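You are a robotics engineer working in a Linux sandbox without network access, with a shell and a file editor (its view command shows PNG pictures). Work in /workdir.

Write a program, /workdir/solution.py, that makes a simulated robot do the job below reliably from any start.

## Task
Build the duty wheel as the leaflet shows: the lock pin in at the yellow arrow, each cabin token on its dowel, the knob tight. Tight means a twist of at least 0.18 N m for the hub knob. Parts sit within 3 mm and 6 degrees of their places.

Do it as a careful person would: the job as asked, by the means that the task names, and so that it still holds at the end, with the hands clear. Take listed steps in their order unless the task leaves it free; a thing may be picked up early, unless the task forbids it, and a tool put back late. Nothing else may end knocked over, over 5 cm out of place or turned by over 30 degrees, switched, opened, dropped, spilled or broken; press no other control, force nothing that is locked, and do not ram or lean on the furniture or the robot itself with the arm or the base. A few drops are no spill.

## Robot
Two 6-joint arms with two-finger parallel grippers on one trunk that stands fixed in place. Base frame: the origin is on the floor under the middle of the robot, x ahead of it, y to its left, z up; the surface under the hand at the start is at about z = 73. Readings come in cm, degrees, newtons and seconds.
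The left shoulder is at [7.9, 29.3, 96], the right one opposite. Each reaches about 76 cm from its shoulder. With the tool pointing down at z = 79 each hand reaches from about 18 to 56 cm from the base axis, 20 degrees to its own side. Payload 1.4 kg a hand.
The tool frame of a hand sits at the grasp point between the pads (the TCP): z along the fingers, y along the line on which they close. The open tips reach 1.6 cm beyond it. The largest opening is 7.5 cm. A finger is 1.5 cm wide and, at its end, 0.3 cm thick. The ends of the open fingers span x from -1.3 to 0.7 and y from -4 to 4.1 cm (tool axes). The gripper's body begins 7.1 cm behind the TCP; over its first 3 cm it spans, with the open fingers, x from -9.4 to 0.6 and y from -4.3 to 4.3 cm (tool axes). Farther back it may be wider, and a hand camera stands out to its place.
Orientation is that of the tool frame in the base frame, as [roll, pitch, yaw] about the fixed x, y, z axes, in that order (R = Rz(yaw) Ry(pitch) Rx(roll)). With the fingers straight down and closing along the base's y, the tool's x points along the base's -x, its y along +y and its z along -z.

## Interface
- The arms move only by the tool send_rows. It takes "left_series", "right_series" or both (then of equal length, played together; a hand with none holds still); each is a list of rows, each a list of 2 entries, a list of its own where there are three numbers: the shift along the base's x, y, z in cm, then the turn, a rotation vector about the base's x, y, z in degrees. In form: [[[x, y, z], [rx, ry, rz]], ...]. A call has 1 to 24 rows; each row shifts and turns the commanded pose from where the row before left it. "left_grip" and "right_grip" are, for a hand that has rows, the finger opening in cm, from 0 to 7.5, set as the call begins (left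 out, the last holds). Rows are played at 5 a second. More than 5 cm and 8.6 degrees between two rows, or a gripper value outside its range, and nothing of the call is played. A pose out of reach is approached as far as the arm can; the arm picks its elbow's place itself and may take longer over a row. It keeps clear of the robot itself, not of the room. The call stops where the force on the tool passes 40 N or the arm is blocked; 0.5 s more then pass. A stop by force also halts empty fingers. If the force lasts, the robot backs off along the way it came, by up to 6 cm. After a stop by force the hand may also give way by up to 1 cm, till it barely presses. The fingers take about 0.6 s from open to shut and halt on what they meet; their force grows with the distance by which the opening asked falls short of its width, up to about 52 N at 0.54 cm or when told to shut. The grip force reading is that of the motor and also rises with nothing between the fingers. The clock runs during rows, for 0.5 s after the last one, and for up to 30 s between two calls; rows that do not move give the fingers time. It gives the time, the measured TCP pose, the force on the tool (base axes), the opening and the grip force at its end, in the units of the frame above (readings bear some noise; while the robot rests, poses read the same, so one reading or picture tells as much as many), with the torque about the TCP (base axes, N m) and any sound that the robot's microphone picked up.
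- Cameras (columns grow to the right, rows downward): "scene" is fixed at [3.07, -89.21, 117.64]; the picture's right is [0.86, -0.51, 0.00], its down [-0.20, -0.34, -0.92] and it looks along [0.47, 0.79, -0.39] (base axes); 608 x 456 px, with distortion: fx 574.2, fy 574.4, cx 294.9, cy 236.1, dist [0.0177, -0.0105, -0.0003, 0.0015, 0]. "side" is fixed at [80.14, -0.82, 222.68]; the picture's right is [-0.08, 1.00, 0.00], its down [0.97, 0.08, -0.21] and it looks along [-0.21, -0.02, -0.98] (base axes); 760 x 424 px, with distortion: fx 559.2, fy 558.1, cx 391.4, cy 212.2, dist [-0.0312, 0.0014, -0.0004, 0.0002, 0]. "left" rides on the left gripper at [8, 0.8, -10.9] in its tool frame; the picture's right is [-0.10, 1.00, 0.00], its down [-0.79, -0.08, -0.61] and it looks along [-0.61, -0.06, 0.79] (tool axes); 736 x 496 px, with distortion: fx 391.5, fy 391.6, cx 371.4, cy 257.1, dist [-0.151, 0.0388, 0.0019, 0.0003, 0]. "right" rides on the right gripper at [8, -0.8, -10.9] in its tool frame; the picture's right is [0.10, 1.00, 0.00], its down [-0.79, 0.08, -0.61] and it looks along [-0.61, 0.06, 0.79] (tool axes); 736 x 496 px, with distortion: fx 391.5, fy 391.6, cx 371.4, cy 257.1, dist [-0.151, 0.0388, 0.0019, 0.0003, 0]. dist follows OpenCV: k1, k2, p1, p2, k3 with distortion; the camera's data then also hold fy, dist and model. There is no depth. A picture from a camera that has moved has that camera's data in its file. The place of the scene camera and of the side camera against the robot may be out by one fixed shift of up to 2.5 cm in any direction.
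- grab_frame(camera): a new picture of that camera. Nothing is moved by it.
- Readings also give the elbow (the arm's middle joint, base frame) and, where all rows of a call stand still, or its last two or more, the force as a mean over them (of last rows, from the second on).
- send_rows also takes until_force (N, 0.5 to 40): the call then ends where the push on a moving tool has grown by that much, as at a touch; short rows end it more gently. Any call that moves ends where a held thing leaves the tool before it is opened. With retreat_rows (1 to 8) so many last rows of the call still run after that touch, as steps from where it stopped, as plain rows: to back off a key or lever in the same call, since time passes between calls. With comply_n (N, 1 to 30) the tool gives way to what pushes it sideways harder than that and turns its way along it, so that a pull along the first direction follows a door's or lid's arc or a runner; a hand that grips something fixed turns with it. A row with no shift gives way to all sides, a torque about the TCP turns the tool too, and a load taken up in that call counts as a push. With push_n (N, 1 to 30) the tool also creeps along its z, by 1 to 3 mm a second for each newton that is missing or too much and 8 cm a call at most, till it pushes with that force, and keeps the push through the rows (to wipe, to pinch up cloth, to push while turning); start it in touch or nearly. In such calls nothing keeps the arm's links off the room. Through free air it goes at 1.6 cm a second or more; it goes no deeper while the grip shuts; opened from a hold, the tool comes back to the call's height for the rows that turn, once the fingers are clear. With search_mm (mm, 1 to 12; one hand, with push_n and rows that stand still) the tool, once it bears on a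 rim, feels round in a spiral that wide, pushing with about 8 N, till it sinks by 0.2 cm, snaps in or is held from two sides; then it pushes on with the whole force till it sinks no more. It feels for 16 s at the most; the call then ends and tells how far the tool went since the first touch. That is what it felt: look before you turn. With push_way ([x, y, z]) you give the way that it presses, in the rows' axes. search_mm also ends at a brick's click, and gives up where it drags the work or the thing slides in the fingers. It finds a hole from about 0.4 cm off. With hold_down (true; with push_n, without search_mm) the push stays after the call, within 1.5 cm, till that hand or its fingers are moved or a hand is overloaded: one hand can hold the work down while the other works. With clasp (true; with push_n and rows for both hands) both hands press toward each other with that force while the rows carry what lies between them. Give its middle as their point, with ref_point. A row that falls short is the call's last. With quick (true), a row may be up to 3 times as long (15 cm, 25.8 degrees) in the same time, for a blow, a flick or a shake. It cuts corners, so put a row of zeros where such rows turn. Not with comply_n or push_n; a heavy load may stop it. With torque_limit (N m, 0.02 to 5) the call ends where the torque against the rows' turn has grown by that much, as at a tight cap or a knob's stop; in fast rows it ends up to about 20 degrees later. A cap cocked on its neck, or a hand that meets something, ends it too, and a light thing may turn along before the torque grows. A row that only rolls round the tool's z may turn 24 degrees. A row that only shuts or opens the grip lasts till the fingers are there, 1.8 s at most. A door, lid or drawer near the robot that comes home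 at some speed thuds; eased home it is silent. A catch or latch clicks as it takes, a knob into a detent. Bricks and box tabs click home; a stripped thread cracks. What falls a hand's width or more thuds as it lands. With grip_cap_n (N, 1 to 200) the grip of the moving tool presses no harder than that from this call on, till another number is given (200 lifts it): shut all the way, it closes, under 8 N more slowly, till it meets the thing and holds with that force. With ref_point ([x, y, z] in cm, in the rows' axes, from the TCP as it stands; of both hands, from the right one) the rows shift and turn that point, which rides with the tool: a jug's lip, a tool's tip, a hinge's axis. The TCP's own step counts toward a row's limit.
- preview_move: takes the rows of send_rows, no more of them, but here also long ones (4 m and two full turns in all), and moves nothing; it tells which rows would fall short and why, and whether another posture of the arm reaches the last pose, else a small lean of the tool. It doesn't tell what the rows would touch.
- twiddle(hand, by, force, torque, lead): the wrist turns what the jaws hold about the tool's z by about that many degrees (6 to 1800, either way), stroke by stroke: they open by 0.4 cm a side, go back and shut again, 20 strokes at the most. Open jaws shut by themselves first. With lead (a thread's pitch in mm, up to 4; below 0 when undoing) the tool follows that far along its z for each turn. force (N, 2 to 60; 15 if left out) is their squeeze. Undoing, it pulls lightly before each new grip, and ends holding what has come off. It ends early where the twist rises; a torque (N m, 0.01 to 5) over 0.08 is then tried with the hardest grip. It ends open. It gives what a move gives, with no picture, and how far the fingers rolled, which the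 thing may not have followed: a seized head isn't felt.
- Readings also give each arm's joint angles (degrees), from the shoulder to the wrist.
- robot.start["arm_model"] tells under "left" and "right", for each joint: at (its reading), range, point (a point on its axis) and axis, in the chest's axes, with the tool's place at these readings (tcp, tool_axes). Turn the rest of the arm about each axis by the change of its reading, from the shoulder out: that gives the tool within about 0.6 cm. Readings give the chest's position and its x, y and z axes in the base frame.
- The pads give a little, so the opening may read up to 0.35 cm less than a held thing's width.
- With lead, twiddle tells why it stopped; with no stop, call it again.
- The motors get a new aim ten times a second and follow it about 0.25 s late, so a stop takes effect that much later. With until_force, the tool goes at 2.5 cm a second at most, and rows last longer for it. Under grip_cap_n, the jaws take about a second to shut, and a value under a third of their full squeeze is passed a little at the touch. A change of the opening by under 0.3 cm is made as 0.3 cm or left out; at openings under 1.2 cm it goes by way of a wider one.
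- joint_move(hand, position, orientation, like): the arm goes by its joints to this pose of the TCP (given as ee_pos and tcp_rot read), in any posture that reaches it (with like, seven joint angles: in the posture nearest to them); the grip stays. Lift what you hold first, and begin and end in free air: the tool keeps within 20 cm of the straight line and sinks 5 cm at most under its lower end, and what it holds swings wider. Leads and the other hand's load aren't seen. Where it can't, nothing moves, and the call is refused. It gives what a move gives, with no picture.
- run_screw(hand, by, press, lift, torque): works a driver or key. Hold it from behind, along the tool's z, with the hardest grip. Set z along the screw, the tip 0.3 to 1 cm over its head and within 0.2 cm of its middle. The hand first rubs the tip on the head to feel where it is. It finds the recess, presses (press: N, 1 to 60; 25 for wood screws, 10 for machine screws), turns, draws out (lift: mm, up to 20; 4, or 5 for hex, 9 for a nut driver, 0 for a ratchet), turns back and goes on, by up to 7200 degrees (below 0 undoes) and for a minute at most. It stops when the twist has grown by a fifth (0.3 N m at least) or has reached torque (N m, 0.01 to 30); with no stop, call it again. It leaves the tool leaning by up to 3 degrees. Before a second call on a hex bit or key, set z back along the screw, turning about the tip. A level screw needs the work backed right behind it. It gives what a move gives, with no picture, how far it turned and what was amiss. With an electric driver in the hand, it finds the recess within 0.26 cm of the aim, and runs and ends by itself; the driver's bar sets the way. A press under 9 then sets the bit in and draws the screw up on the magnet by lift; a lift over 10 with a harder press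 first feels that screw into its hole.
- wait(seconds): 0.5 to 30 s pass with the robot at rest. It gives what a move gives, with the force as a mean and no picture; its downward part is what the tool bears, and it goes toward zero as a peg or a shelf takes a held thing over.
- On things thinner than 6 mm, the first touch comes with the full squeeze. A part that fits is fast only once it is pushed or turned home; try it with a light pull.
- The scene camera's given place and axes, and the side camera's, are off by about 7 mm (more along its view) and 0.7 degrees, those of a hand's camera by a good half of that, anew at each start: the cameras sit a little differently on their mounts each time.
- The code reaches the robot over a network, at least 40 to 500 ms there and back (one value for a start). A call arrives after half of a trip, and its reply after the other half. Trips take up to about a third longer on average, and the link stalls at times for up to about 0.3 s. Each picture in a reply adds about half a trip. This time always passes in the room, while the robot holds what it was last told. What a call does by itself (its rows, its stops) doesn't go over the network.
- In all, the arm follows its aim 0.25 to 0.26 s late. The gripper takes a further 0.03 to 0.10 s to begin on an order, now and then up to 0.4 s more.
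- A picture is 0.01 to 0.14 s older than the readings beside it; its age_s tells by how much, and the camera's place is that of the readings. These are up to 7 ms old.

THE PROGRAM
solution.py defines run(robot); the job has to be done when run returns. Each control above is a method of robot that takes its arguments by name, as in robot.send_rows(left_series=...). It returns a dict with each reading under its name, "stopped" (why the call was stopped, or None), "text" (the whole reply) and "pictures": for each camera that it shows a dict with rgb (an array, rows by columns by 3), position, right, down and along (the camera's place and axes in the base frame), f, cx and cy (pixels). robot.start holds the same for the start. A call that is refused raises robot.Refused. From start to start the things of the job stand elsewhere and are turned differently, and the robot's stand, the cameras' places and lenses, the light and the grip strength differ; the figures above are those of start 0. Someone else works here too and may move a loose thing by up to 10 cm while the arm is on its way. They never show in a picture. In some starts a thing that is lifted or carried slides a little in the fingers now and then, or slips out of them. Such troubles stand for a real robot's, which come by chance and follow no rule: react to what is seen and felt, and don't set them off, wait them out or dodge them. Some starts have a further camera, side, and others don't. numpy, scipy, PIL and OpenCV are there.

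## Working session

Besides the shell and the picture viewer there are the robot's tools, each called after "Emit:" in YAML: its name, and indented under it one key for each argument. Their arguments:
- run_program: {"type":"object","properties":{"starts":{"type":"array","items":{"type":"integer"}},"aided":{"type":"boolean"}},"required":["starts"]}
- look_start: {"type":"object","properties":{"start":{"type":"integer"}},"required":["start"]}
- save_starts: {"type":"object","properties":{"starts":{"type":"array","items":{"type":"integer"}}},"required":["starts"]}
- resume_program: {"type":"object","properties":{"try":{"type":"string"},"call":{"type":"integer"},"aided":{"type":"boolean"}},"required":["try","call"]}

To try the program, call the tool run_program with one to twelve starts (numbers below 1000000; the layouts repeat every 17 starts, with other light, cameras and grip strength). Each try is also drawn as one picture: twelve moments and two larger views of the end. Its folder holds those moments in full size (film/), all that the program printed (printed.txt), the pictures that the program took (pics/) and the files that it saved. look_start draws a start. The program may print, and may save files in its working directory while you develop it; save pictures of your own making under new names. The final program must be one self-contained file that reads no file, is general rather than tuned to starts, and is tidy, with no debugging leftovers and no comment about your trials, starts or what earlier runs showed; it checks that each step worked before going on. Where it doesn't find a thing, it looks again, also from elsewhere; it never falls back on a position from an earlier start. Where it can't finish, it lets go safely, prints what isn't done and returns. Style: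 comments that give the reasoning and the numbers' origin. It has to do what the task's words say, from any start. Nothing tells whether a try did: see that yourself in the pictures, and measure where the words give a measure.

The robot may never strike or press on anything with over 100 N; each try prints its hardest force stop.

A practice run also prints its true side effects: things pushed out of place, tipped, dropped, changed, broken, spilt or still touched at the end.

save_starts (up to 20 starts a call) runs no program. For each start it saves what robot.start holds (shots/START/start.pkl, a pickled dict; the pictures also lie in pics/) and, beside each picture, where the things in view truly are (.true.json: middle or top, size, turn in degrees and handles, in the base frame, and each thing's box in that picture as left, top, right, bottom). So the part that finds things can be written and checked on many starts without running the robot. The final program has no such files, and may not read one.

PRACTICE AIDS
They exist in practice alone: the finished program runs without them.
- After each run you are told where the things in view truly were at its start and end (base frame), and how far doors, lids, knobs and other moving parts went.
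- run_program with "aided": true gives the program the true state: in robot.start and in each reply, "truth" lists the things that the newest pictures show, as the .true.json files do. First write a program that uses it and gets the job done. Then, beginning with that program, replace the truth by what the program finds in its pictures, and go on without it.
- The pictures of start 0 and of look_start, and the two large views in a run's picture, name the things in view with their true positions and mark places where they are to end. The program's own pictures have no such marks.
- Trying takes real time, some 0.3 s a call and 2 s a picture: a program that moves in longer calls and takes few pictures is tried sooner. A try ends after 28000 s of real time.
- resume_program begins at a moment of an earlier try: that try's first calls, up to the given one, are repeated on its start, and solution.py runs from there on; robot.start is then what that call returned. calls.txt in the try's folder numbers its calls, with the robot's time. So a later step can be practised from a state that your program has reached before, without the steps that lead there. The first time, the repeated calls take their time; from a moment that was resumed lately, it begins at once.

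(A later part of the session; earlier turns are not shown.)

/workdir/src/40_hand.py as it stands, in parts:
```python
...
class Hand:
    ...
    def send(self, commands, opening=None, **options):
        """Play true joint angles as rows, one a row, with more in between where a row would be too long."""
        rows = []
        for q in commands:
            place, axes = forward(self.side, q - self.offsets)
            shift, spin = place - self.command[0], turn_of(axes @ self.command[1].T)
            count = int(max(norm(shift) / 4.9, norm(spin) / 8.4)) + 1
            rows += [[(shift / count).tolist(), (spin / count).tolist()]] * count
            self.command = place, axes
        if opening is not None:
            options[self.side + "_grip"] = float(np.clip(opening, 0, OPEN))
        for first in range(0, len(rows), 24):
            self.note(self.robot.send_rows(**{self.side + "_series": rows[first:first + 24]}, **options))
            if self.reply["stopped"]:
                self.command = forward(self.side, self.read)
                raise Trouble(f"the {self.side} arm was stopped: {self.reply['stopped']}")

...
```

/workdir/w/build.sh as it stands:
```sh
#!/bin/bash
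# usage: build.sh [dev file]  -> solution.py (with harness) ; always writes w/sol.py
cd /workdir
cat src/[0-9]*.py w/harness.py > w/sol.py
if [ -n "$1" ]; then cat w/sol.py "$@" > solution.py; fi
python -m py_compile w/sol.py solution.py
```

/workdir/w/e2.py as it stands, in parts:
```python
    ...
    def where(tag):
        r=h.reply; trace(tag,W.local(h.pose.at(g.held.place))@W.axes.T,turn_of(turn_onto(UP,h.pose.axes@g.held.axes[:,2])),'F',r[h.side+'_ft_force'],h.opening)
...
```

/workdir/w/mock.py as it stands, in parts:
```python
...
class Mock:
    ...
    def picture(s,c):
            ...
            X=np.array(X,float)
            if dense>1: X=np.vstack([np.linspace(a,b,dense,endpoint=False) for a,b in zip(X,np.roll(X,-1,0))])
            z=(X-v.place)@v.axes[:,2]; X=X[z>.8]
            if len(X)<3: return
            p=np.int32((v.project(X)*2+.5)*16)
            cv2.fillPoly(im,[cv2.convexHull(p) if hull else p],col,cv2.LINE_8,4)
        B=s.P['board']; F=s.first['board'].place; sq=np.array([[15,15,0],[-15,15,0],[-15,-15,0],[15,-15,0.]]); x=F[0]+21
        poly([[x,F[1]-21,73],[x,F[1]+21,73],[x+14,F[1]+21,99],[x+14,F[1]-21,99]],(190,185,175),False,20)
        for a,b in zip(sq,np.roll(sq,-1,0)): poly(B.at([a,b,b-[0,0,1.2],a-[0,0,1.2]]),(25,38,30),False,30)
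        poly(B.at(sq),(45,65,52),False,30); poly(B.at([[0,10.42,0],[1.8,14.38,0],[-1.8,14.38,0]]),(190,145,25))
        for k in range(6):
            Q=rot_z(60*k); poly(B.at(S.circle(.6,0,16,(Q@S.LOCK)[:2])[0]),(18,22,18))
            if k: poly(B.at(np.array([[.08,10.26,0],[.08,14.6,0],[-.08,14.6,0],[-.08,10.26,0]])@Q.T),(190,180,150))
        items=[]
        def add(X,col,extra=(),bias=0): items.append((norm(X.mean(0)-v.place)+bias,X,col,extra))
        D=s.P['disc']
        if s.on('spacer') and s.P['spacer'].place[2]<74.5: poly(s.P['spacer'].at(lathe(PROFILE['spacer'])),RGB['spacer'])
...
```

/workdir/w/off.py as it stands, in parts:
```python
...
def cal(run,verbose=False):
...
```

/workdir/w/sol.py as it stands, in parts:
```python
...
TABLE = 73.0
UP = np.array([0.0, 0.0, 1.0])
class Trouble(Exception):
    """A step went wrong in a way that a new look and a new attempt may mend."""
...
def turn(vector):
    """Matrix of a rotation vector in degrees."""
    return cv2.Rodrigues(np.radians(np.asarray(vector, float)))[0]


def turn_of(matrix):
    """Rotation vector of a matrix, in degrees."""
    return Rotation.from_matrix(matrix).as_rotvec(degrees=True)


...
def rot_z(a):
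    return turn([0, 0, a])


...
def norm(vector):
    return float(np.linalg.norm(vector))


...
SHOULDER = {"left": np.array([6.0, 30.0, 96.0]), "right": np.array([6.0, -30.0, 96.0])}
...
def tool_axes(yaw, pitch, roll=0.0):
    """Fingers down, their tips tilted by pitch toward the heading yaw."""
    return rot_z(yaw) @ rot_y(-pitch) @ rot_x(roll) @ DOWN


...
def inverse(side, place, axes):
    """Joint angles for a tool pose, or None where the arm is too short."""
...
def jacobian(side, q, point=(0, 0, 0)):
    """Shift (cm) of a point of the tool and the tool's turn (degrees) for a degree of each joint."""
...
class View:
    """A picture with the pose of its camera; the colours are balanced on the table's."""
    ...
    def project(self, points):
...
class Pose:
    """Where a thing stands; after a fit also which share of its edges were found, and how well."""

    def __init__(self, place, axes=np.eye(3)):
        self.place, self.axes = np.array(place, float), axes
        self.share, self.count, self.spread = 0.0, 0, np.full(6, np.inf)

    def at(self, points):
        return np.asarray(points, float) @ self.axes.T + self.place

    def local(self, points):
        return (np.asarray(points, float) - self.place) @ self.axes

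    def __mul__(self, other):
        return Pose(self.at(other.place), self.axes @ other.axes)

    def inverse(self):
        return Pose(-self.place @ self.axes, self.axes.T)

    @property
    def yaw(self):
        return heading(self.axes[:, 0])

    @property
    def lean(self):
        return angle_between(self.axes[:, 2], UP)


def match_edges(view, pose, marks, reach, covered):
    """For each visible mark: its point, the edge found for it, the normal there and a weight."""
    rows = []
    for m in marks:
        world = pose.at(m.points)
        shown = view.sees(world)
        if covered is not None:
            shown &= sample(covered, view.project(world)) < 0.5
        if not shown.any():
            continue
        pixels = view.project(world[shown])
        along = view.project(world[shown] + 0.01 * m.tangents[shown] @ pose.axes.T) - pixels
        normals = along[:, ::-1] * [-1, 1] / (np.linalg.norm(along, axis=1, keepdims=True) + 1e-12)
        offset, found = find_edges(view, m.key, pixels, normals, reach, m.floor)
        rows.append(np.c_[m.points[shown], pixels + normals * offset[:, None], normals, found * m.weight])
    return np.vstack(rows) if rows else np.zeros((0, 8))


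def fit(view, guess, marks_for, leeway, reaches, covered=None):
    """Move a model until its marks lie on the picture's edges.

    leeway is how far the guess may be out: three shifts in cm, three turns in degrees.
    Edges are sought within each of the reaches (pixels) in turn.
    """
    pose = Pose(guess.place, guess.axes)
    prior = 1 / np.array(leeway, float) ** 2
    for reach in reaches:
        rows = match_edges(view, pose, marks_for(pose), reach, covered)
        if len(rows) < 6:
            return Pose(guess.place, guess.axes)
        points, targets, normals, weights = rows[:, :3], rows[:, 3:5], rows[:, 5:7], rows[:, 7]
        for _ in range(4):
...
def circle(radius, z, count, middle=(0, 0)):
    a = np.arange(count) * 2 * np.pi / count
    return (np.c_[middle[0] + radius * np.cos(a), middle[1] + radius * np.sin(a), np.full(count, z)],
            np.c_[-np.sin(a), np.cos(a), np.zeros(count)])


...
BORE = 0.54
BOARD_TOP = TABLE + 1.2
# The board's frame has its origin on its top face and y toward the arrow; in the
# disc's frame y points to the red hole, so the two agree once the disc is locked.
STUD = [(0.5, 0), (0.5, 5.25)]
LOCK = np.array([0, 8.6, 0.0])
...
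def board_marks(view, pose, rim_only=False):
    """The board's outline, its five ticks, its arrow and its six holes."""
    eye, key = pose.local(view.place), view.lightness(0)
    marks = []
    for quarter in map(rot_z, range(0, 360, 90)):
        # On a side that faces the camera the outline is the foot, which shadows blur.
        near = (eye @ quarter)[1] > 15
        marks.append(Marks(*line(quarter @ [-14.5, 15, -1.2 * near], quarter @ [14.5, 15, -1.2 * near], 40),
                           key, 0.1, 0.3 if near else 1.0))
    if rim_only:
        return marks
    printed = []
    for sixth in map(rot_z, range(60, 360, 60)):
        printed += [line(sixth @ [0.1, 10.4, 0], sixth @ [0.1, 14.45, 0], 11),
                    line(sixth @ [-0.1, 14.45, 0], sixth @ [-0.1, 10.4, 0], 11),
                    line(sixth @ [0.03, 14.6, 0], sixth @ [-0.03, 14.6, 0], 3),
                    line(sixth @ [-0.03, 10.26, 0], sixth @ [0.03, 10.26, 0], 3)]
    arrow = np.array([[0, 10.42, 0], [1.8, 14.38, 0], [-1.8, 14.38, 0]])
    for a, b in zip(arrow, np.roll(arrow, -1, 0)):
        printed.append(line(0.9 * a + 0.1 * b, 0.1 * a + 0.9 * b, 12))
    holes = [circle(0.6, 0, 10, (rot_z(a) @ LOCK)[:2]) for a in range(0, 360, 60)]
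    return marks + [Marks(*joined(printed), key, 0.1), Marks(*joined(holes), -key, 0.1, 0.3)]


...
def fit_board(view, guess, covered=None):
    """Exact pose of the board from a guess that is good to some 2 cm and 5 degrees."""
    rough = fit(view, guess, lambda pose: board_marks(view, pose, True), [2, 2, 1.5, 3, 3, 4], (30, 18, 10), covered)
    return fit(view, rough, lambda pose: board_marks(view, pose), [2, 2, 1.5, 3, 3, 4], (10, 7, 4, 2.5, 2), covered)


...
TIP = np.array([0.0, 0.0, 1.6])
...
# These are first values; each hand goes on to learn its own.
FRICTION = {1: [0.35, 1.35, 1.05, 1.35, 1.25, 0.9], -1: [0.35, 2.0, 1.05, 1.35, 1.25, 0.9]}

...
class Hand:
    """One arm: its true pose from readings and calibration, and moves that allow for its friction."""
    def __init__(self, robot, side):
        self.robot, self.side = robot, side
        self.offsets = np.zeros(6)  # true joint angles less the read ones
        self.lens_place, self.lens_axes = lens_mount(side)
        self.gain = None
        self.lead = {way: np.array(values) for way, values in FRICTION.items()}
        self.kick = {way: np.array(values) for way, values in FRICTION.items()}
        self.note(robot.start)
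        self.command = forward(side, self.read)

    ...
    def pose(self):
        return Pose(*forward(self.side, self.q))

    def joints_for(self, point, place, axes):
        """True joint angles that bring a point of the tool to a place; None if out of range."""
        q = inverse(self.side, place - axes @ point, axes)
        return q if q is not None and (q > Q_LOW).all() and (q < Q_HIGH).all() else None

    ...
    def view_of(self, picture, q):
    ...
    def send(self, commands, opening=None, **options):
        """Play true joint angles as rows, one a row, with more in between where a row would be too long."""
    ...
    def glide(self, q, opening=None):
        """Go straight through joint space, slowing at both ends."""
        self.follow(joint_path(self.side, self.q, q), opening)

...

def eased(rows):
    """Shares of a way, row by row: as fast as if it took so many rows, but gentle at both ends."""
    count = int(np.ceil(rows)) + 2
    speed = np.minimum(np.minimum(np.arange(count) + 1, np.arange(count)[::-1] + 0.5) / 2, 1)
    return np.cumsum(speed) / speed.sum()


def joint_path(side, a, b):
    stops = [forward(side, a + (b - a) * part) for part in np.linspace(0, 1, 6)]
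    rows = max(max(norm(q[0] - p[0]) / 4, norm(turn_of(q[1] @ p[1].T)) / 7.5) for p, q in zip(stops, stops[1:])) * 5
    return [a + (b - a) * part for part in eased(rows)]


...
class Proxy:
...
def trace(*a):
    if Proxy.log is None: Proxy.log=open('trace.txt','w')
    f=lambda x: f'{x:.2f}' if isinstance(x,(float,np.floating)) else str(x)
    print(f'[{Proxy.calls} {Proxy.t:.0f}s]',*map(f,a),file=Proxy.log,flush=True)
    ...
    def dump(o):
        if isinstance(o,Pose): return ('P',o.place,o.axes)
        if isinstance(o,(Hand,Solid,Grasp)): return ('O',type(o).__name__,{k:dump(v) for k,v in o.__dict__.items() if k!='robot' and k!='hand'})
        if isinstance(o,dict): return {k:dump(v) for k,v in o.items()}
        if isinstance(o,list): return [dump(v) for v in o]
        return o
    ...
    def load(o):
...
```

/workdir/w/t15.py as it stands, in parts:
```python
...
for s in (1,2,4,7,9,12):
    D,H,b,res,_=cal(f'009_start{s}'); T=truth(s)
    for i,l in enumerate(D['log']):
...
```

```bash
cd /workdir; cat > w/e3.py <<'E'


def approach(h, point, place, axes, rise, step, ease, wig):
    qs=[inverse(h.side, place+z*UP-axes@point, axes) for z in (0,rise)]
    back=qs[1]-qs[0]; way=-np.where(np.abs(back)>0.02,np.sign(back),1)
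    extra=-way*np.maximum(wig*np.array([.8,1.2,1.2,1.2,1.2,1.2])-np.abs(back),0)
    lead=np.where(way>0,h.lead[1],-h.lead[-1]); anti=np.where(way>0,-h.lead[-1],h.lead[1])
    top=qs[1]+extra
    n=int(np.ceil(rise/step)); parts=eased(n) if ease else np.arange(1,n+1)/n
    rows=[top+anti]*3+[top+.8*lead]
    for p in parts:
        q=inverse(h.side, place+rise*(1-p)*UP-axes@point, axes)
        rows.append(q+extra*max(1-2*p,0)+lead)
    rows.append(rows[-1])
    h.send(rows); return qs[0]

def dither(h,point,place,axes,n):
    q=inverse(h.side, place-axes@point, axes); mid=q+(h.lead[1]-h.lead[-1])/2; d=(h.lead[1]+h.lead[-1])/2
    s=np.array([1,1,-1,-1,1,1])
    rows=[mid+(-1)**(k//n)*s*d*a for k,a in enumerate(np.linspace(2.2 if n==1 else 1.7,.8,18))]+[mid]
    h.send(rows); return q

@guarded
def run(robot):
    h=Hand(robot,'left'); rng=np.random.default_rng(1); log=[]
    for ip,(r,pitch,yaw) in enumerate([(35,0,0),(50,15,30),(62,40,0)]):
        place=np.r_[SHOULDER['left'][:2]+[r,0],81.]; axes=tool_axes(yaw,pitch)
        h.glide(h.joints_for(TIP,place+2*UP,axes))
        for iv,var in enumerate([(2,.5,1,1),(2,.25,1,1),(3,1.,1,1),(2,.5,0,1),(1.2,.4,0,1),(2,.5,1,2),1,2]):
            E=[]
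            for k in range(8):
                p=place+rng.normal(0,.12,3); a=turn(rng.normal(0,.3,3))@axes
                if isinstance(var,int): q=dither(h,TIP,p,a,var)
                else:
                    deeper=.6*(k%2); q=approach(h,TIP,p-deeper*UP,a,var[0]+deeper,*var[1:])
                e=h.q-q; E.append(np.r_[e,jacobian('left',q,TIP)[:3]@e]); log.append((ip,iv,k,q,e))
            E=np.array(E); trace(ip,var,'mean',E.mean(0),'sd',E.std(0))
    pickle.dump(log,open('log.pkl','wb'))
E
w/build.sh w/e3.py && python w/mock.py 2 && cut -c1-170 /tmp/mock/2/trace.txt | head -4
```

```text
2 t=718 not placed: ['spacer', 'disc', 'pin', 'blue', 'yellow', 'red', 'green', 'purple', 'orange', 'collar', 'knob'] events {} real 1s
[9 30s] 0 (2, 0.5, 1, 1) mean [-0.    0.03 -0.03  0.03 -0.05 -0.03 -0.   -0.02 -0.01] sd [0.01 0.03 0.02 0.05 0.03 0.03 0.01 0.01 0.02]
[17 64s] 0 (2, 0.25, 1, 1) mean [-0.02  0.06 -0.    0.01 -0.03 -0.02 -0.02 -0.02 -0.03] sd [0.01 0.02 0.03 0.02 0.04 0.02 0.02 0.01 0.01]
[25 89s] 0 (3, 1.0, 1, 1) mean [-0.    0.04 -0.03  0.03 -0.03 -0.03 -0.   -0.01 -0.01] sd [0.01 0.04 0.03 0.02 0.02 0.03 0.02 0.01 0.02]
[33 113s] 0 (2, 0.5, 0, 1) mean [ 0.    0.01 -0.02  0.02 -0.02 -0.02  0.   -0.    0.  ] sd [0.01 0.05 0.03 0.03 0.04 0.03 0.02 0.01 0.03]
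```

Emit:
run_program:
  starts: [2,7]

```text
start 2: the program ran to its end; ended at 732 s after 195 calls; force stops 0; side effects: none; picture: runs/013_start2/film.png
truly, at the start (base frame, cm): duty board middle [52.5, -6.0, 76.2], turned -90.0 degrees; spacer ring middle [57.6, 21.3, 73.4], turned 173.0 degrees; brass collar middle [64.7, 15.9, 73.4], turned 176.0 degrees; dowel disc middle [42.9, -39.9, 74.2], turned -119.0 degrees; lock pin middle [62.4, -23.4, 75.7], turned -3.0 degrees; blue cabin token middle [27.0, 21.1, 73.7], turned 122.0 degrees; yellow cabin token middle [48.7, 17.1, 73.7], turned -90.0 degrees; red cabin token middle [24.7, 31.1, 73.7], turned -136.0 degrees; green cabin token middle [30.1, 11.8, 73.7], turned -118.0 degrees; purple cabin token middle [51.7, 37.3, 73.7], turned -148.0 degrees; orange cabin token middle [39.4, 30.6, 73.7], turned 54.0 degrees; hub knob middle [61.9, 37.4, 74.1], turned -34.0 degrees; pin holder middle [62.5, -28.0, 74.6], turned -90.0 degrees
truly, at the end (base frame, cm): duty board middle [52.5, -6.0, 76.2], turned -90.0 degrees; spacer ring middle [57.6, 21.3, 73.4], turned 173.0 degrees; brass collar middle [64.7, 15.9, 73.4], turned 176.0 degrees; dowel disc middle [42.9, -39.9, 74.2], turned -119.0 degrees; lock pin middle [62.4, -23.4, 75.7], turned -3.0 degrees; blue cabin token middle [27.0, 21.1, 73.7], turned 122.0 degrees; yellow cabin token middle [48.7, 17.1, 73.7], turned -90.0 degrees; red cabin token middle [24.7, 31.1, 73.7], turned -136.0 degrees; green cabin token middle [30.1, 11.8, 73.7], turned -118.0 degrees; purple cabin token middle [51.7, 37.3, 73.7], turned -148.0 degrees; orange cabin token middle [39.4, 30.6, 73.7], turned 54.0 degrees; hub knob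 middle [61.9, 37.4, 74.1], turned -34.0 degrees; leaflet middle [82.5, -0.8, 86.3], turned -87.0 degrees; pin holder middle [62.5, -28.0, 74.6], turned -90.0 degrees

start 7: the program ran to its end; ended at 684 s after 195 calls; force stops 0; side effects: none; picture: runs/013_start7/film.png
truly, at the start (base frame, cm): duty board middle [47.7, 5.2, 76.2], turned -1.0 degrees; spacer ring middle [61.4, 30.1, 73.4], turned 75.0 degrees; brass collar middle [40.0, 27.4, 73.4], turned 3.0 degrees; dowel disc middle [27.6, -29.8, 74.2], turned 31.0 degrees; lock pin middle [56.9, -17.4, 75.7], turned 80.0 degrees; blue cabin token middle [39.1, 38.2, 73.7], turned -91.0 degrees; yellow cabin token middle [47.3, 26.2, 73.7], turned -97.0 degrees; red cabin token middle [37.9, 46.9, 73.7], turned 121.0 degrees; green cabin token middle [26.4, 23.6, 73.7], turned -66.0 degrees; purple cabin token middle [49.1, 49.1, 73.7], turned -73.0 degrees; orange cabin token middle [51.1, 37.4, 73.7], turned -102.0 degrees; hub knob middle [56.5, 45.4, 74.1], turned 49.0 degrees; pin holder middle [62.5, -18.0, 74.6], turned -90.0 degrees
truly, at the end (base frame, cm): duty board middle [47.7, 5.2, 76.2], turned -1.0 degrees; spacer ring middle [61.4, 30.1, 73.4], turned 75.0 degrees; brass collar middle [40.0, 27.4, 73.4], turned 3.0 degrees; dowel disc middle [27.6, -29.8, 74.2], turned 31.0 degrees; lock pin middle [56.9, -17.4, 75.7], turned 80.0 degrees; blue cabin token middle [39.1, 38.2, 73.7], turned -91.0 degrees; yellow cabin token middle [47.3, 26.2, 73.7], turned -97.0 degrees; red cabin token middle [37.9, 46.9, 73.7], turned 121.0 degrees; green cabin token middle [26.4, 23.6, 73.7], turned -66.0 degrees; purple cabin token middle [49.1, 49.1, 73.7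], turned -73.0 degrees; orange cabin token middle [51.1, 37.4, 73.7], turned -102.0 degrees; hub knob middle [56.5, 45.4, 74.1], turned 49.0 degrees; leaflet middle [82.1, 9.9, 86.3], turned -92.0 degrees; pin holder middle [62.5, -18.0, 74.6], turned -90.0 degrees
```

```bash
cd /workdir; for s in 2 7; do cut -d' ' -f3- runs/013_start$s/trace.txt | cut -c1-170; echo; done
```

```text
0 (2, 0.5, 1, 1) mean [-0.01 -0.05  0.42 -0.19 -0.36 -0.06 -0.18 -0.12 -0.12] sd [0.06 0.16 0.28 0.26 0.08 0.08 0.05 0.03 0.05]
0 (2, 0.25, 1, 1) mean [-0.11 -0.08  0.33  0.1  -0.29  0.03 -0.24 -0.17 -0.05] sd [0.09 0.14 0.27 0.28 0.1  0.08 0.06 0.05 0.07]
0 (3, 1.0, 1, 1) mean [-0.1  -0.11  0.01  0.47 -0.24  0.07 -0.19 -0.14  0.1 ] sd [0.05 0.12 0.21 0.22 0.11 0.09 0.04 0.05 0.05]
0 (2, 0.5, 0, 1) mean [-0.11 -0.13  0.14  0.39 -0.28  0.07 -0.23 -0.16  0.06] sd [0.07 0.15 0.18 0.11 0.09 0.17 0.06 0.06 0.05]
0 (1.2, 0.4, 0, 1) mean [-0.14 -0.28  0.29  0.37 -0.26  0.14 -0.28 -0.18  0.1 ] sd [0.12 0.14 0.09 0.11 0.1  0.14 0.02 0.08 0.07]
0 (2, 0.5, 1, 2) mean [-0.13 -0.17  0.35  0.19 -0.26  0.09 -0.27 -0.17  0.  ] sd [0.1  0.18 0.28 0.22 0.08 0.13 0.06 0.05 0.04]
0 1 mean [-0.11 -0.28  0.46  0.15  0.13  0.22 -0.29 -0.05  0.03] sd [0.09 0.11 0.23 0.2  0.08 0.11 0.09 0.08 0.07]
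0 2 mean [-0.16 -0.56  0.65  0.13  0.09  0.35 -0.33 -0.09  0.13] sd [0.06 0.12 0.16 0.12 0.04 0.03 0.08 0.04 0.07]
1 (2, 0.5, 1, 1) mean [-0.15 -0.52  0.86 -0.15 -0.26  0.14 -0.25 -0.22  0.04] sd [0.07 0.11 0.24 0.16 0.13 0.15 0.05 0.06 0.05]
1 (2, 0.25, 1, 1) mean [-0.23 -0.36  0.67  0.08 -0.23  0.23 -0.29 -0.29 -0.01] sd [0.06 0.15 0.43 0.32 0.08 0.1  0.08 0.05 0.13]
1 (3, 1.0, 1, 1) mean [-0.4  -0.48  1.03 -0.19 -0.1   0.32 -0.32 -0.4  -0.07] sd [0.1  0.17 0.32 0.25 0.09 0.12 0.05 0.07 0.08]
1 (2, 0.5, 0, 1) mean [-0.44 -0.35  0.68  0.04 -0.17  0.45 -0.28 -0.47 -0.03] sd [0.11 0.12 0.23 0.22 0.1  0.11 0.05 0.09 0.05]
1 (1.2, 0.4, 0, 1) mean [-0.51 -0.56  1.14 -0.21 -0.06  0.56 -0.35 -0.5  -0.06] sd [0.07 0.11 0.2  0.22 0.11 0.14 0.05 0.04 0.05]
1 (2, 0.5, 1, 2) mean [-0.45 -0.44  0.94 -0.23 -0.1   0.42 -0.27 -0.45 -0.06] sd [0.08 0.14 0.3  0.26 0.13 0.17 0.04 0.04 0.04]
1 1 mean [-0.33 -0.68  1.1  -0.24  0.02  0.38 -0.29 -0.3   0.06] sd [0.07 0.22 0.28 0.19 0.07 0.08 0.06 0.06 0.1 ]
1 2 mean [-0.28 -0.46  0.53 -0.09 -0.03  0.29 -0.11 -0.27  0.14] sd [0.06 0.14 0.29 0.28 0.06 0.09 0.23 0.06 0.15]
2 (2, 0.5, 1, 1) mean [-0.31 -0.48  1.12 -0.24 -0.11  0.12 -0.35 -0.38 -0.18] sd [0.04 0.1  0.3  0.23 0.11 0.12 0.06 0.04 0.06]
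2 (2, 0.25, 1, 1) mean [-0.23 -0.26  0.53  0.29 -0.23  0.12 -0.31 -0.33 -0.14] sd [0.04 0.15 0.39 0.37 0.16 0.09 0.03 0.03 0.06]
2 (3, 1.0, 1, 1) mean [-0.24 -0.12  0.32  0.47 -0.25  0.15 -0.32 -0.34 -0.19] sd [0.08 0.15 0.31 0.33 0.1  0.05 0.06 0.06 0.14]
2 (2, 0.5, 0, 1) mean [-0.3  -0.12  0.05  0.7  -0.21  0.26 -0.27 -0.41 -0.07] sd [0.06 0.13 0.23 0.17 0.12 0.13 0.05 0.05 0.03]
2 (1.2, 0.4, 0, 1) mean [-0.34 -0.19  0.33  0.46 -0.12  0.27 -0.29 -0.42 -0.12] sd [0.05 0.25 0.5  0.37 0.13 0.1  0.05 0.03 0.07]
2 (2, 0.5, 1, 2) mean [-0.38 -0.29  0.29  0.57 -0.14  0.26 -0.3  -0.47 -0.02] sd [0.06 0.14 0.26 0.17 0.09 0.1  0.05 0.06 0.07]
2 1 mean [-0.36 -0.44  0.19  0.18  0.09  0.27 -0.05 -0.38  0.3 ] sd [0.06 0.16 0.36 0.16 0.04 0.03 0.2  0.06 0.34]
2 2 mean [-0.45 -0.3   0.67  0.11  0.19  0.38 -0.3  -0.46 -0.15] sd [0.11 0.18 0.59 0.31 0.1  0.07 0.16 0.09 0.22]

0 (2, 0.5, 1, 1) mean [-0.07 -0.11  0.47 -0.21 -0.19  0.02 -0.18 -0.1  -0.1 ] sd [0.08 0.15 0.21 0.21 0.09 0.09 0.05 0.03 0.04]
0 (2, 0.25, 1, 1) mean [-0.07 -0.2   0.58 -0.1  -0.19 -0.01 -0.28 -0.1  -0.07] sd [0.07 0.17 0.17 0.18 0.09 0.15 0.08 0.03 0.11]
0 (3, 1.0, 1, 1) mean [-0.08 -0.4   0.65 -0.03 -0.2   0.12 -0.3  -0.12  0.03] sd [0.06 0.12 0.2  0.2  0.06 0.07 0.05 0.04 0.03]
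0 (2, 0.5, 0, 1) mean [-0.1  -0.46  0.79 -0.1  -0.22  0.07 -0.35 -0.14  0.01] sd [0.08 0.11 0.22 0.22 0.1  0.07 0.03 0.03 0.04]
0 (1.2, 0.4, 0, 1) mean [-0.23 -0.45  0.87 -0.26 -0.14  0.17 -0.33 -0.2  -0.04] sd [0.08 0.07 0.13 0.12 0.13 0.07 0.04 0.04 0.03]
0 (2, 0.5, 1, 2) mean [-0.2  -0.29  0.71 -0.25 -0.27  0.16 -0.28 -0.22 -0.08] sd [0.07 0.13 0.16 0.15 0.04 0.08 0.03 0.05 0.03]
0 1 mean [-0.24 -0.35  0.81 -0.34  0.    0.25 -0.28 -0.16 -0.08] sd [0.05 0.09 0.12 0.11 0.09 0.06 0.09 0.02 0.05]
0 2 mean [-0.24  0.02  0.16 -0.2   0.07  0.33 -0.02 -0.15 -0.08] sd [0.07 0.14 0.29 0.08 0.05 0.05 0.14 0.04 0.03]
1 (2, 0.5, 1, 1) mean [-0.18  0.12 -0.52  0.38 -0.3   0.22  0.09 -0.27  0.13] sd [0.05 0.13 0.25 0.17 0.06 0.09 0.05 0.04 0.06]
1 (2, 0.25, 1, 1) mean [-0.31  0.02 -0.34  0.21 -0.25  0.34  0.1  -0.37  0.14] sd [0.06 0.11 0.3  0.17 0.14 0.09 0.06 0.04 0.06]
1 (3, 1.0, 1, 1) mean [-0.43  0.02 -0.22  0.18 -0.27  0.42  0.05 -0.49  0.08] sd [0.04 0.18 0.21 0.2  0.08 0.09 0.05 0.03 0.11]
1 (2, 0.5, 0, 1) mean [-0.44  0.04 -0.3   0.27 -0.29  0.36  0.04 -0.5   0.1 ] sd [0.04 0.19 0.32 0.23 0.08 0.06 0.05 0.03 0.06]
1 (1.2, 0.4, 0, 1) mean [-0.38 -0.14  0.09  0.01 -0.29  0.33 -0.   -0.44  0.07] sd [0.05 0.14 0.19 0.15 0.13 0.08 0.07 0.02 0.08]
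1 (2, 0.5, 1, 2) mean [-0.39  0.01 -0.26  0.18 -0.39  0.35  0.07 -0.49  0.1 ] sd [0.07 0.1  0.2  0.16 0.09 0.1  0.02 0.04 0.04]
1 1 mean [-0.33  0.19  0.17 -0.11 -0.13  0.33 -0.08 -0.35 -0.23] sd [0.05 0.09 0.21 0.13 0.03 0.08 0.1  0.04 0.07]
1 2 mean [-0.31  0.32  0.18 -0.09 -0.01  0.26 -0.13 -0.29 -0.35] sd [0.03 0.13 0.16 0.21 0.07 0.06 0.12 0.04 0.13]
2 (2, 0.5, 1, 1) mean [-0.31 -0.04  0.01  0.02 -0.12 -0.   -0.   -0.38  0.03] sd [0.05 0.16 0.4  0.44 0.08 0.09 0.04 0.04 0.05]
2 (2, 0.25, 1, 1) mean [-0.2  -0.05  0.01  0.1  -0.2   0.1  -0.03 -0.29  0.02] sd [0.03 0.16 0.3  0.32 0.09 0.09 0.03 0.02 0.05]
2 (3, 1.0, 1, 1) mean [-0.26 -0.02 -0.06  0.21 -0.2  -0.14 -0.05 -0.33  0.01] sd [0.04 0.15 0.48 0.4  0.08 0.07 0.06 0.05 0.08]
2 (2, 0.5, 0, 1) mean [-0.33 -0.16  0.27  0.04 -0.17 -0.1  -0.11 -0.4  -0.01] sd [0.06 0.14 0.33 0.28 0.12 0.08 0.05 0.04 0.06]
2 (1.2, 0.4, 0, 1) mean [-0.36 -0.15  0.22  0.   -0.06 -0.04 -0.07 -0.4   0.01] sd [0.05 0.13 0.23 0.21 0.13 0.08 0.02 0.03 0.06]
2 (2, 0.5, 1, 2) mean [-0.36 -0.02 -0.03  0.08 -0.12  0.01 -0.02 -0.43  0.01] sd [0.09 0.16 0.35 0.33 0.17 0.11 0.03 0.06 0.04]
2 1 mean [-0.29  0.31  0.32 -0.28 -0.    0.09 -0.14 -0.32 -0.48] sd [0.03 0.16 0.21 0.09 0.08 0.05 0.07 0.03 0.12]
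2 2 mean [-0.38  0.13  0.35 -0.26 -0.04  0.02 -0.11 -0.42 -0.31] sd [0.06 0.22 0.33 0.17 0.13 0.07 0.12 0.09 0.2 ]
```

```bash
cd /workdir; python - <<'E'
import re
s=open('src/40_hand.py').read()
old=s[s.index("            shift, spin = place - self.command[0]"):s.index("        if opening is not None:")]
new='''            count = int(max(norm(place - self.command[0]) / 4.9, norm(turn_of(axes @ self.command[1].T)) / 8.4)) + 1
            for left in range(count, 0, -1):
                # Rows are rounded here, so that the command kept here stays that of the robot.
                shift = np.round((place - self.command[0]) / left, 2)
                spin = np.round(turn_of(axes @ self.command[1].T) / left, 1)
                rows.append([shift.tolist(), spin.tolist()])
                self.command = self.command[0] + shift, turn(spin) @ self.command[1]
'''
open('src/40_hand.py','w').write(s.replace(old,new))
s=open('w/e3.py').read()
s=s.replace("[(2,.5,1,1),(2,.25,1,1),(3,1.,1,1),(2,.5,0,1),(1.2,.4,0,1),(2,.5,1,2),1,2]","[(2,.5,1,1),(3,1.,1,1),(2,.5,0,1),(1.2,.4,0,1),(2,.7,0,1),(1.2,.4,0,.6)]")
open('w/e3.py','w').write(s)
E
w/build.sh w/e3.py
```

```text
(no output)
```

Emit:
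run_program:
  starts: [2]

```text
start 2: the program ran to its end; ended at 434 s after 147 calls; force stops 0; side effects: none; picture: runs/014_start2/film.png
truly, at the start (base frame, cm): duty board middle [52.5, -6.0, 76.2], turned -90.0 degrees; spacer ring middle [57.6, 21.3, 73.4], turned 173.0 degrees; brass collar middle [64.7, 15.9, 73.4], turned 176.0 degrees; dowel disc middle [42.9, -39.9, 74.2], turned -119.0 degrees; lock pin middle [62.4, -23.4, 75.7], turned -3.0 degrees; blue cabin token middle [27.0, 21.1, 73.7], turned 122.0 degrees; yellow cabin token middle [48.7, 17.1, 73.7], turned -90.0 degrees; red cabin token middle [24.7, 31.1, 73.7], turned -136.0 degrees; green cabin token middle [30.1, 11.8, 73.7], turned -118.0 degrees; purple cabin token middle [51.7, 37.3, 73.7], turned -148.0 degrees; orange cabin token middle [39.4, 30.6, 73.7], turned 54.0 degrees; hub knob middle [61.9, 37.4, 74.1], turned -34.0 degrees; pin holder middle [62.5, -28.0, 74.6], turned -90.0 degrees
truly, at the end (base frame, cm): duty board middle [52.5, -6.0, 76.2], turned -90.0 degrees; spacer ring middle [57.6, 21.3, 73.4], turned 173.0 degrees; brass collar middle [64.7, 15.9, 73.4], turned 176.0 degrees; dowel disc middle [42.9, -39.9, 74.2], turned -119.0 degrees; lock pin middle [62.4, -23.4, 75.7], turned -3.0 degrees; blue cabin token middle [27.0, 21.1, 73.7], turned 122.0 degrees; yellow cabin token middle [48.7, 17.1, 73.7], turned -90.0 degrees; red cabin token middle [24.7, 31.1, 73.7], turned -136.0 degrees; green cabin token middle [30.1, 11.8, 73.7], turned -118.0 degrees; purple cabin token middle [51.7, 37.3, 73.7], turned -148.0 degrees; orange cabin token middle [42.7, 35.3, 73.7], turned 60.0 degrees; hub knob middle [61.9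, 37.4, 74.1], turned -34.0 degrees; leaflet middle [82.5, -0.8, 86.3], turned -87.0 degrees; pin holder middle [62.5, -28.0, 74.6], turned -90.0 degrees
```

```bash
cd /workdir; for s in 2; do cut -d' ' -f3- runs/014_start$s/trace.txt | cut -c1-170; echo; done
```

```text
0 (2, 0.5, 1, 1) mean [ 0.03  0.04  0.27 -0.17 -0.38 -0.08 -0.11 -0.1  -0.12] sd [0.09 0.1  0.18 0.16 0.09 0.09 0.03 0.05 0.04]
0 (3, 1.0, 1, 1) mean [ 0.01  0.11  0.15 -0.01 -0.32 -0.09 -0.12 -0.09 -0.11] sd [0.08 0.18 0.2  0.17 0.07 0.12 0.03 0.05 0.06]
0 (2, 0.5, 0, 1) mean [ 0.02  0.16  0.23 -0.16 -0.39 -0.12 -0.12 -0.11 -0.18] sd [0.11 0.15 0.19 0.12 0.13 0.1  0.06 0.06 0.04]
0 (1.2, 0.4, 0, 1) mean [ 0.04  0.13  0.24 -0.13 -0.28 -0.09 -0.13 -0.06 -0.16] sd [0.09 0.21 0.25 0.19 0.1  0.17 0.04 0.05 0.05]
0 (2, 0.7, 0, 1) mean [ 0.09  0.08  0.32 -0.06 -0.36 -0.16 -0.2  -0.05 -0.15] sd [0.1  0.16 0.15 0.13 0.13 0.08 0.02 0.06 0.06]
0 (1.2, 0.4, 0, 0.6) mean [ 0.12  0.07  0.31 -0.15 -0.39 -0.16 -0.15 -0.04 -0.15] sd [0.06 0.23 0.31 0.24 0.12 0.13 0.05 0.04 0.03]
1 (2, 0.5, 1, 1) mean [ 0.04 -0.    0.26 -0.11 -0.43 -0.18 -0.1  -0.09 -0.11] sd [0.07 0.21 0.39 0.24 0.14 0.12 0.08 0.05 0.06]
1 (3, 1.0, 1, 1) mean [ 0.02  0.07  0.12 -0.03 -0.32 -0.09 -0.07 -0.08 -0.11] sd [0.09 0.19 0.31 0.22 0.11 0.09 0.05 0.07 0.04]
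1 (2, 0.5, 0, 1) mean [-0.01  0.14  0.01  0.08 -0.32 -0.12 -0.08 -0.1  -0.13] sd [0.06 0.22 0.4  0.3  0.09 0.13 0.06 0.05 0.03]
1 (1.2, 0.4, 0, 1) mean [ 0.06 -0.03  0.28 -0.03 -0.44 -0.19 -0.13 -0.08 -0.1 ] sd [0.08 0.21 0.36 0.28 0.14 0.14 0.05 0.06 0.08]
1 (2, 0.7, 0, 1) mean [ 0.03  0.06  0.31 -0.1  -0.39 -0.15 -0.14 -0.09 -0.19] sd [0.07 0.16 0.35 0.31 0.08 0.12 0.04 0.07 0.03]
1 (1.2, 0.4, 0, 0.6) mean [ 0.03  0.1   0.07 -0.01 -0.32 -0.12 -0.06 -0.06 -0.12] sd [0.09 0.14 0.25 0.16 0.1  0.09 0.05 0.09 0.04]
2 (2, 0.5, 1, 1) mean [ 0.04  0.2   0.07  0.08 -0.15 -0.13 -0.12  0.01 -0.27] sd [0.05 0.15 0.34 0.29 0.13 0.06 0.03 0.05 0.04]
2 (3, 1.0, 1, 1) mean [ 0.02  0.33 -0.17  0.35 -0.05 -0.06 -0.14  0.01 -0.31] sd [0.05 0.16 0.34 0.25 0.18 0.1  0.05 0.03 0.05]
2 (2, 0.5, 0, 1) mean [ 0.04  0.11  0.26  0.03 -0.23 -0.26 -0.18 -0.01 -0.29] sd [0.07 0.18 0.37 0.26 0.08 0.11 0.06 0.1  0.08]
2 (1.2, 0.4, 0, 1) mean [ 0.04  0.04  0.33  0.03 -0.13 -0.15 -0.19  0.01 -0.27] sd [0.07 0.14 0.32 0.25 0.17 0.15 0.06 0.05 0.03]
2 (2, 0.7, 0, 1) mean [-0.07  0.13  0.31  0.04 -0.02 -0.13 -0.21 -0.07 -0.35] sd [0.08 0.18 0.43 0.34 0.16 0.09 0.06 0.05 0.05]
2 (1.2, 0.4, 0, 0.6) mean [ 0.06  0.06  0.29 -0.06 -0.11 -0.15 -0.14  0.04 -0.24] sd [0.04 0.11 0.2  0.15 0.12 0.12 0.05 0.04 0.06]
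```

```bash
cd /workdir; ls runs/012_start7/dbg | tr '\n' ' '; cat > w/raw.py <<'E'
import sys,pickle; sys.path.insert(0,'/workdir/w')
from sol import *
def raw(path):
    d=pickle.load(open(path,'rb')); h,w=d['pic']['rgb'].shape[:2]
    v=View(d['pic'],d['place'],d['axes'],d['gain'],np.float32(np.unpackbits(d['hidden'])[:h*w].reshape(h,w))); v.tool=Pose(*d['tool']); v.picture=d['pic']; v.gain=d['gain']
    return v
def crop(v,centre,half,scale,sets=(),gamma=.7):
    c=np.int32(v.project(centre)); x0,y0=max(c[0]-half,0),max(c[1]-half,0)
    im=np.uint8(255*((v.picture['rgb']*v.gain).clip(0,255)/255)**gamma)[y0:y0+2*half,x0:x0+2*half,::-1]
    im=cv2.copyMakeBorder(im,0,2*half-im.shape[0],0,2*half-im.shape[1],cv2.BORDER_CONSTANT)
    im=cv2.resize(im,None,fx=scale,fy=scale,interpolation=cv2.INTER_CUBIC)
    for pts,col in zip(sets,[(0,255,0),(0,0,255),(255,0,255),(255,255,0)]*5):
        for p in (v.project(pts)-[x0,y0]+.5)*scale-.5: cv2.circle(im,(int(round(p[0])),int(round(p[1]))),1,col,-1)
    return im
E
cat > w/t16.py <<'E'
from raw import *
ims=[]
for run,n,B in(('012_start7','0055',Pose([47.25,4.72,74.2],rot_z(-1.39))),('012_start7','0064',Pose([47.25,4.72,74.2],rot_z(-1.39))),('012_start7','0077',Pose([47.25,4.72,74.2],rot_z(-1.39)))):
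    v=raw(f'/workdir/runs/{run}/dbg/{n}.pkl'); p=fit_board(v,B); print(p.place,p.share)
    ims.append(crop(v,p.at([0,0,2.5]),90,3,[p.at(circle(.4,5.25,12)[0]),p.at(circle(.5,0,12)[0]),p.at(circle(2.5,.9,40)[0])]))
cv2.imwrite('a.png',np.hstack(ims))
E
cd w; python t16.py
```

```text
0042.jpg 0042.pkl 0044.jpg 0044.pkl 0052.jpg 0052.pkl 0055.jpg 0055.pkl 0062.jpg 0062.pkl 0064.jpg 0064.pkl 0066.jpg 0066.pkl 0068.jpg 0068.pkl 0070.jpg 0070.pkl 0072.jpg 0072.pkl 0074.jpg 0074.pkl 0077.jpg 0077.pkl [47.23  4.56 74.29] 0.8870292887029289
[47.25  4.69 74.2 ] 0.8909090909090909
[47.26  4.62 74.29] 0.9957627118644068
```

View /workdir/w/a.png

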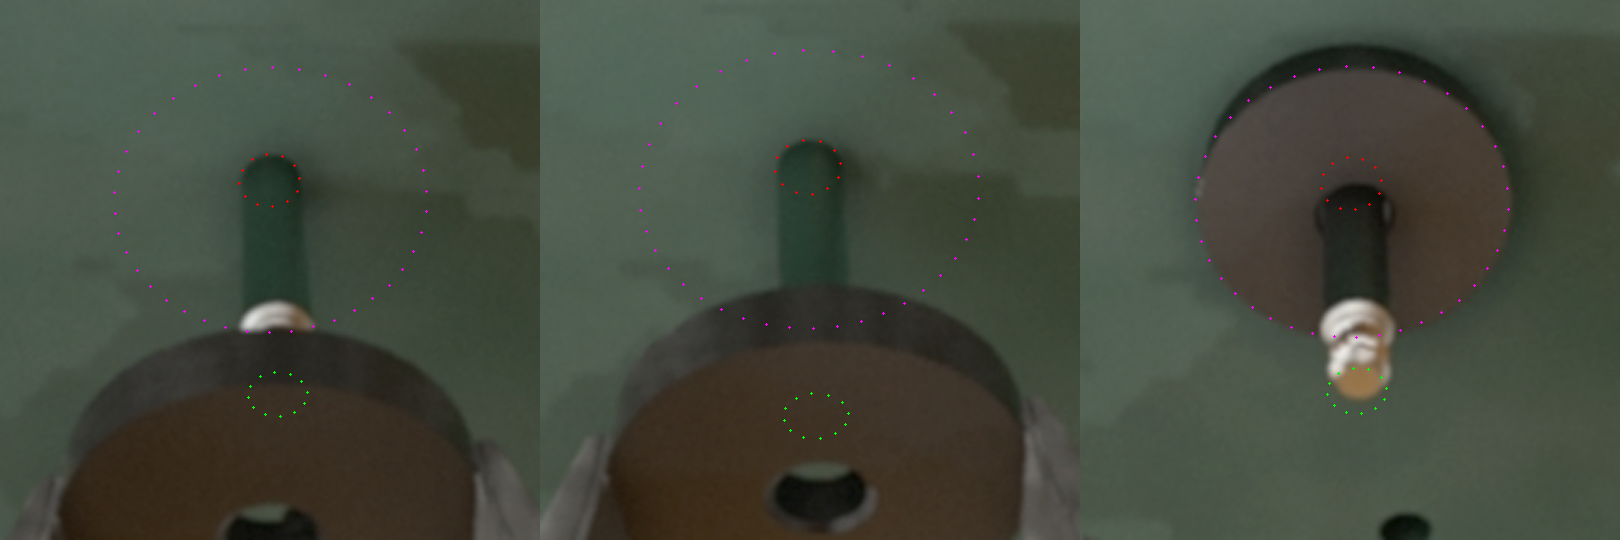

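```bash
cd /workdir; python - <<'E'
s=open('src/40_hand.py').read()
a=s.index("    @property\n    def rest(self):"); b=s.index("def eased(rows):")
new='''    @property
    def rest(self):
        """The command in the middle of each joint's dead band, where nothing drives it."""
        return self.q + (FRICTION[1] - FRICTION[-1]) / 2

    def follow(self, path, opening=None, **options):
        """Follow true joint angles, each joint led by as much as its friction holds it back."""
        path = np.array(path)
        ways = np.zeros_like(path)
        for joint in range(6):
            # A joint is only driven while it has 0.15 degrees or more to go in one direction.
            steps = np.diff(np.r_[self.q[joint], path[:, joint]])
            row = 0
            for way, run in itertools.groupby(np.sign(steps)):
                count = len(list(run))
                ways[row:row + count, joint] = way * (abs(steps[row:row + count].sum()) > 0.15)
                row += count
        slack = self.rest - self.q
        leads = np.where(ways > 0, self.lead[1], np.where(ways < 0, -self.lead[-1], slack))
        self.send([self.rest + 0.8 * (leads[0] - slack), *(path + leads), path[-1] + leads[-1]], opening, **options)

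    def glide(self, q, opening=None):
        """Go straight through joint space, slowing at both ends."""
        self.follow(joint_path(self.side, self.q, q), opening)

    def reach(self, point, place, axes):
        """Like joints_for, but up to the very limits: for poses near one that was planned."""
        q = inverse(self.side, place - axes @ point, axes)
        if q is None:
            raise Trouble("a place is out of reach")
        return q

    def slide(self, point, place, axes=None, step=1.5, spin_step=7.5, **options):
        """Take a point of the tool along a straight line, by step (cm) and spin_step (degrees) a row at most."""
        start = self.pose
        spin = np.zeros(3) if axes is None else turn_of(axes @ start.axes.T)
        way = place - start.at(point)
        self.follow([self.reach(point, start.at(point) + way * part, turn(spin * part) @ start.axes)
                     for part in eased(max(norm(way) / step, norm(spin) / spin_step))], **options)

    def lower(self, point, place, axes, rise, learn=False):
        """Bring a point of the tool straight down to a place, from so high above it.

        Friction leaves a joint anywhere in a band of 1 to 3 degrees, but the same run-up
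        leaves the fingertips at the same spot to half a millimetre.  So every joint gets a
        run-up, and in free air (learn) its shortfall is added to its lead for the next time.
        """
        def joints(height):
            return self.reach(point, place + height * UP, axes)

        end, top = joints(0), joints(rise)
        ways = np.where(end - top > 0.02, 1, -1)
        ahead, back = (np.where(s * ways > 0, self.lead[1], -self.lead[-1]) for s in (1, -1))
        # Joints that the way down hardly turns are set back, and catch up in its first 1.2 cm.
        setback = -ways * np.maximum(RUN_UP - np.abs(end - top) * min(2 / rise, 1), 0)
        rows = [top + back] * 2 * (self.pose.at(point)[2] < place[2] + rise - 1)
        rows += [top + setback + back] * 2 + [top + setback + 0.8 * ahead]
        rows += [joints(rise * (1 - part)) + setback * max(1 - rise * part / 1.2, 0) + ahead for part in eased(rise / 0.7)]
        self.send(rows + rows[-1:])
        if learn:
            # Half of a small miss is chance; a large one comes from the new posture or load.
            share = np.interp(norm(place - self.pose.at(point)), [0.1, 0.3], [0.55, 0.9])
            for way in (1, -1):
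                self.lead[way] += (ways == way) * way * share * np.clip(end - self.q, -1, 1)

    def grip(self, opening, rows=4, **options):
        """Open or shut the fingers with the arm at rest."""
        self.send([self.rest] * rows, opening, **options)


'''
s=s[:a]+new+s[b:]
s=s.replace("FRICTION = {1: [0.35, 1.35, 1.05, 1.35, 1.25, 0.9], -1: [0.35, 2.0, 1.05, 1.35, 1.25, 0.9]}",
"FRICTION = {1: np.array([0.35, 1.3, 0.95, 1.3, 1.0, 0.85]), -1: np.array([0.35, 2.0, 1.05, 1.3, 1.0, 0.85])}\nRUN_UP = np.array([0.6, 0.9, 0.9, 0.9, 0.9, 0.9])  # degrees that take up a joint's backlash, with a margin")
s=s.replace("""        self.lead = {way: np.array(values) for way, values in FRICTION.items()}
        self.kick = {way: np.array(values) for way, values in FRICTION.items()}
""","""        self.lead = {way: values.copy() for way, values in FRICTION.items()}
""")
open('src/40_hand.py','w').write(s)
s=open('src/30_things.py').read()
s=s.replace("BOARD_TOP = TABLE + 1.2","BOARD_TOP = TABLE + 1.4").replace("STUD = [(0.5, 0), (0.5, 5.25)]","STUD = [(0.5, 0), (0.5, 5.05)]").replace("-1.2 * near","-1.4 * near")
open('src/30_things.py','w').write(s)
s=open('src/70_job.py').read()
s=s.replace("5.25","5.05")
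open('src/70_job.py','w').write(s)
s=open('w/mock.py').read()
s=s.replace("74.2","74.4").replace("77.5,","77.7,").replace("78.3)","78.5)").replace("73.3 ","73.5 ").replace("74.5","74.7").replace("5.25","5.05").replace("top<5.2","top<5.").replace("[0,0,1.2]","[0,0,1.4]").replace(">2280",">1800")
open('w/mock.py','w').write(s)
E
w/build.sh; cat > w/t17.py <<'E'
from raw import *
import glob,sol
src=open('/workdir/w/sol.py').read()
import inspect
code=inspect.getsource(board_marks)
for th in (1.0,1.2,1.4):
    exec(code.replace('-1.4 * near',f'-{th} * near'),sol.__dict__)
    R=[]
    for run,B in(('012_start7',Pose([47.25,4.72,74.2],rot_z(-1.39))),):
        for f in sorted(glob.glob(f'/workdir/runs/{run}/dbg/*.pkl'))[3:]:
            v=raw(f); p=fit_board(v,B); k=(p.rows[:,2]<-.5)&(p.rows[:,7]>0)
            if k.sum()>5: R.append(np.median(p.miss[k]))
    print(th,np.round(R,2))
E
cd w; python t17.py; sed -n 1,40p off.py
```

```text
1.0 []
1.2 []
1.4 []
import pickle,json,time,sys,glob
from sol import *
from vis import show
np.set_printoptions(precision=2,suppress=True,linewidth=190)
class R: pass
NAMES={'duty board':'board','spacer ring':'spacer','brass collar':'collar','dowel disc':'disc','lock pin':'pin','hub knob':'knob','pin holder':'holder',**{f'{c} cabin token':c for c in TOKENS}}
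def truth(s):
    T={}
    for f in glob.glob(f'/workdir/shots/{s%17}/pics/*.true.json'):
        for t in json.load(open(f))['things']: T[NAMES[t['name']]]=t
    return T
def overlay(v,poses,k=1):
    im=cv2.resize(np.uint8(v.rgb.clip(0,255)),None,fx=k,fy=k,interpolation=cv2.INTER_CUBIC)
    cs,_=cv2.findContours(np.uint8(cv2.resize(v.hidden,None,fx=k,fy=k)>.5),cv2.RETR_LIST,cv2.CHAIN_APPROX_NONE); cv2.drawContours(im,cs,-1,(255,255,0),1)
    for q in poses:
        if q is None or not hasattr(q,'rows'): continue
        for r,m in zip(q.rows,q.miss): cv2.circle(im,tuple(np.int32((r[3:5]+.5)*k).tolist()),1,(0,255,0) if r[7] and abs(m)<1.2 else (255,0,0) if r[7] else (0,0,255),-1)
    return im
def cal(run,verbose=False):
    D=pickle.load(open(f'/workdir/runs/{run}/log.pkl','rb')); r=R(); r.start=D['start']
    H={s:Hand(r,s) for s in('left','right')}; S=[]; ims=[]
    for s,h in H.items():
        L=[l for l in D['log'] if l['side']==s]
        h.find_lens([l['pic'] for l in L]); h.gain=np.median([table_gain(View(l['pic'],*(lambda t:(t.at(h.lens_place),t.axes@h.lens_axes))(Pose(*forward(s,l['read']))))) for l in L],axis=0)
        g=None
        for l in L:
            if l['tag']!='board': continue
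            v=h.view_of(l['pic'],l['read']); b=search_board(v) if g is None else fit_board(v,g)
            if verbose: print(s,None if b is None else (b.place,round(b.yaw,1),round(b.lean,1),round(b.share,2),b.count))
            ims.append(overlay(v,[b]))
            if b is not None and b.share>.6:
                g=b; S.append((h,l['read'],Pose(v.tool.local(b.place),v.tool.axes.T@b.axes)))
    board,res=calibrate(list(H.values()),S)
    return D,H,board,res,ims
```

```bash
cd /workdir/w; cat > t17.py <<'E'
from off import *
import sol,inspect
code=inspect.getsource(board_marks)
V=[]
for s in (2,7,9):
    D,H,board,res,_=cal(f'009_start{s}')
    V+=[(H[l['side']].view_of(l['pic'],l['read']+H[l['side']].offsets),board) for l in D['log'] if l['tag']=='board']
for th in (1.0,1.2,1.4):
    exec(code.replace('-1.4 * near',f'-{th} * near'),sol.__dict__)
    R=[]
    for v,B in V:
        p=fit_board(v,B)
        if not hasattr(p,'rows'): continue
        k=(p.rows[:,2]<-.5)&(p.rows[:,7]>0)
        if k.sum()>15: R.append(np.median(p.miss[k]))
    print(th,np.round(R,1))
E
python t17.py
```

```text
1.0 [-0.1 -0.3 -0.2 -0.3 -0.3]
1.2 [ 0.  -0.  -0.1 -0.2  0. ]
1.4 [ 0.2  0.  -0.1  0.   0.2]
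```

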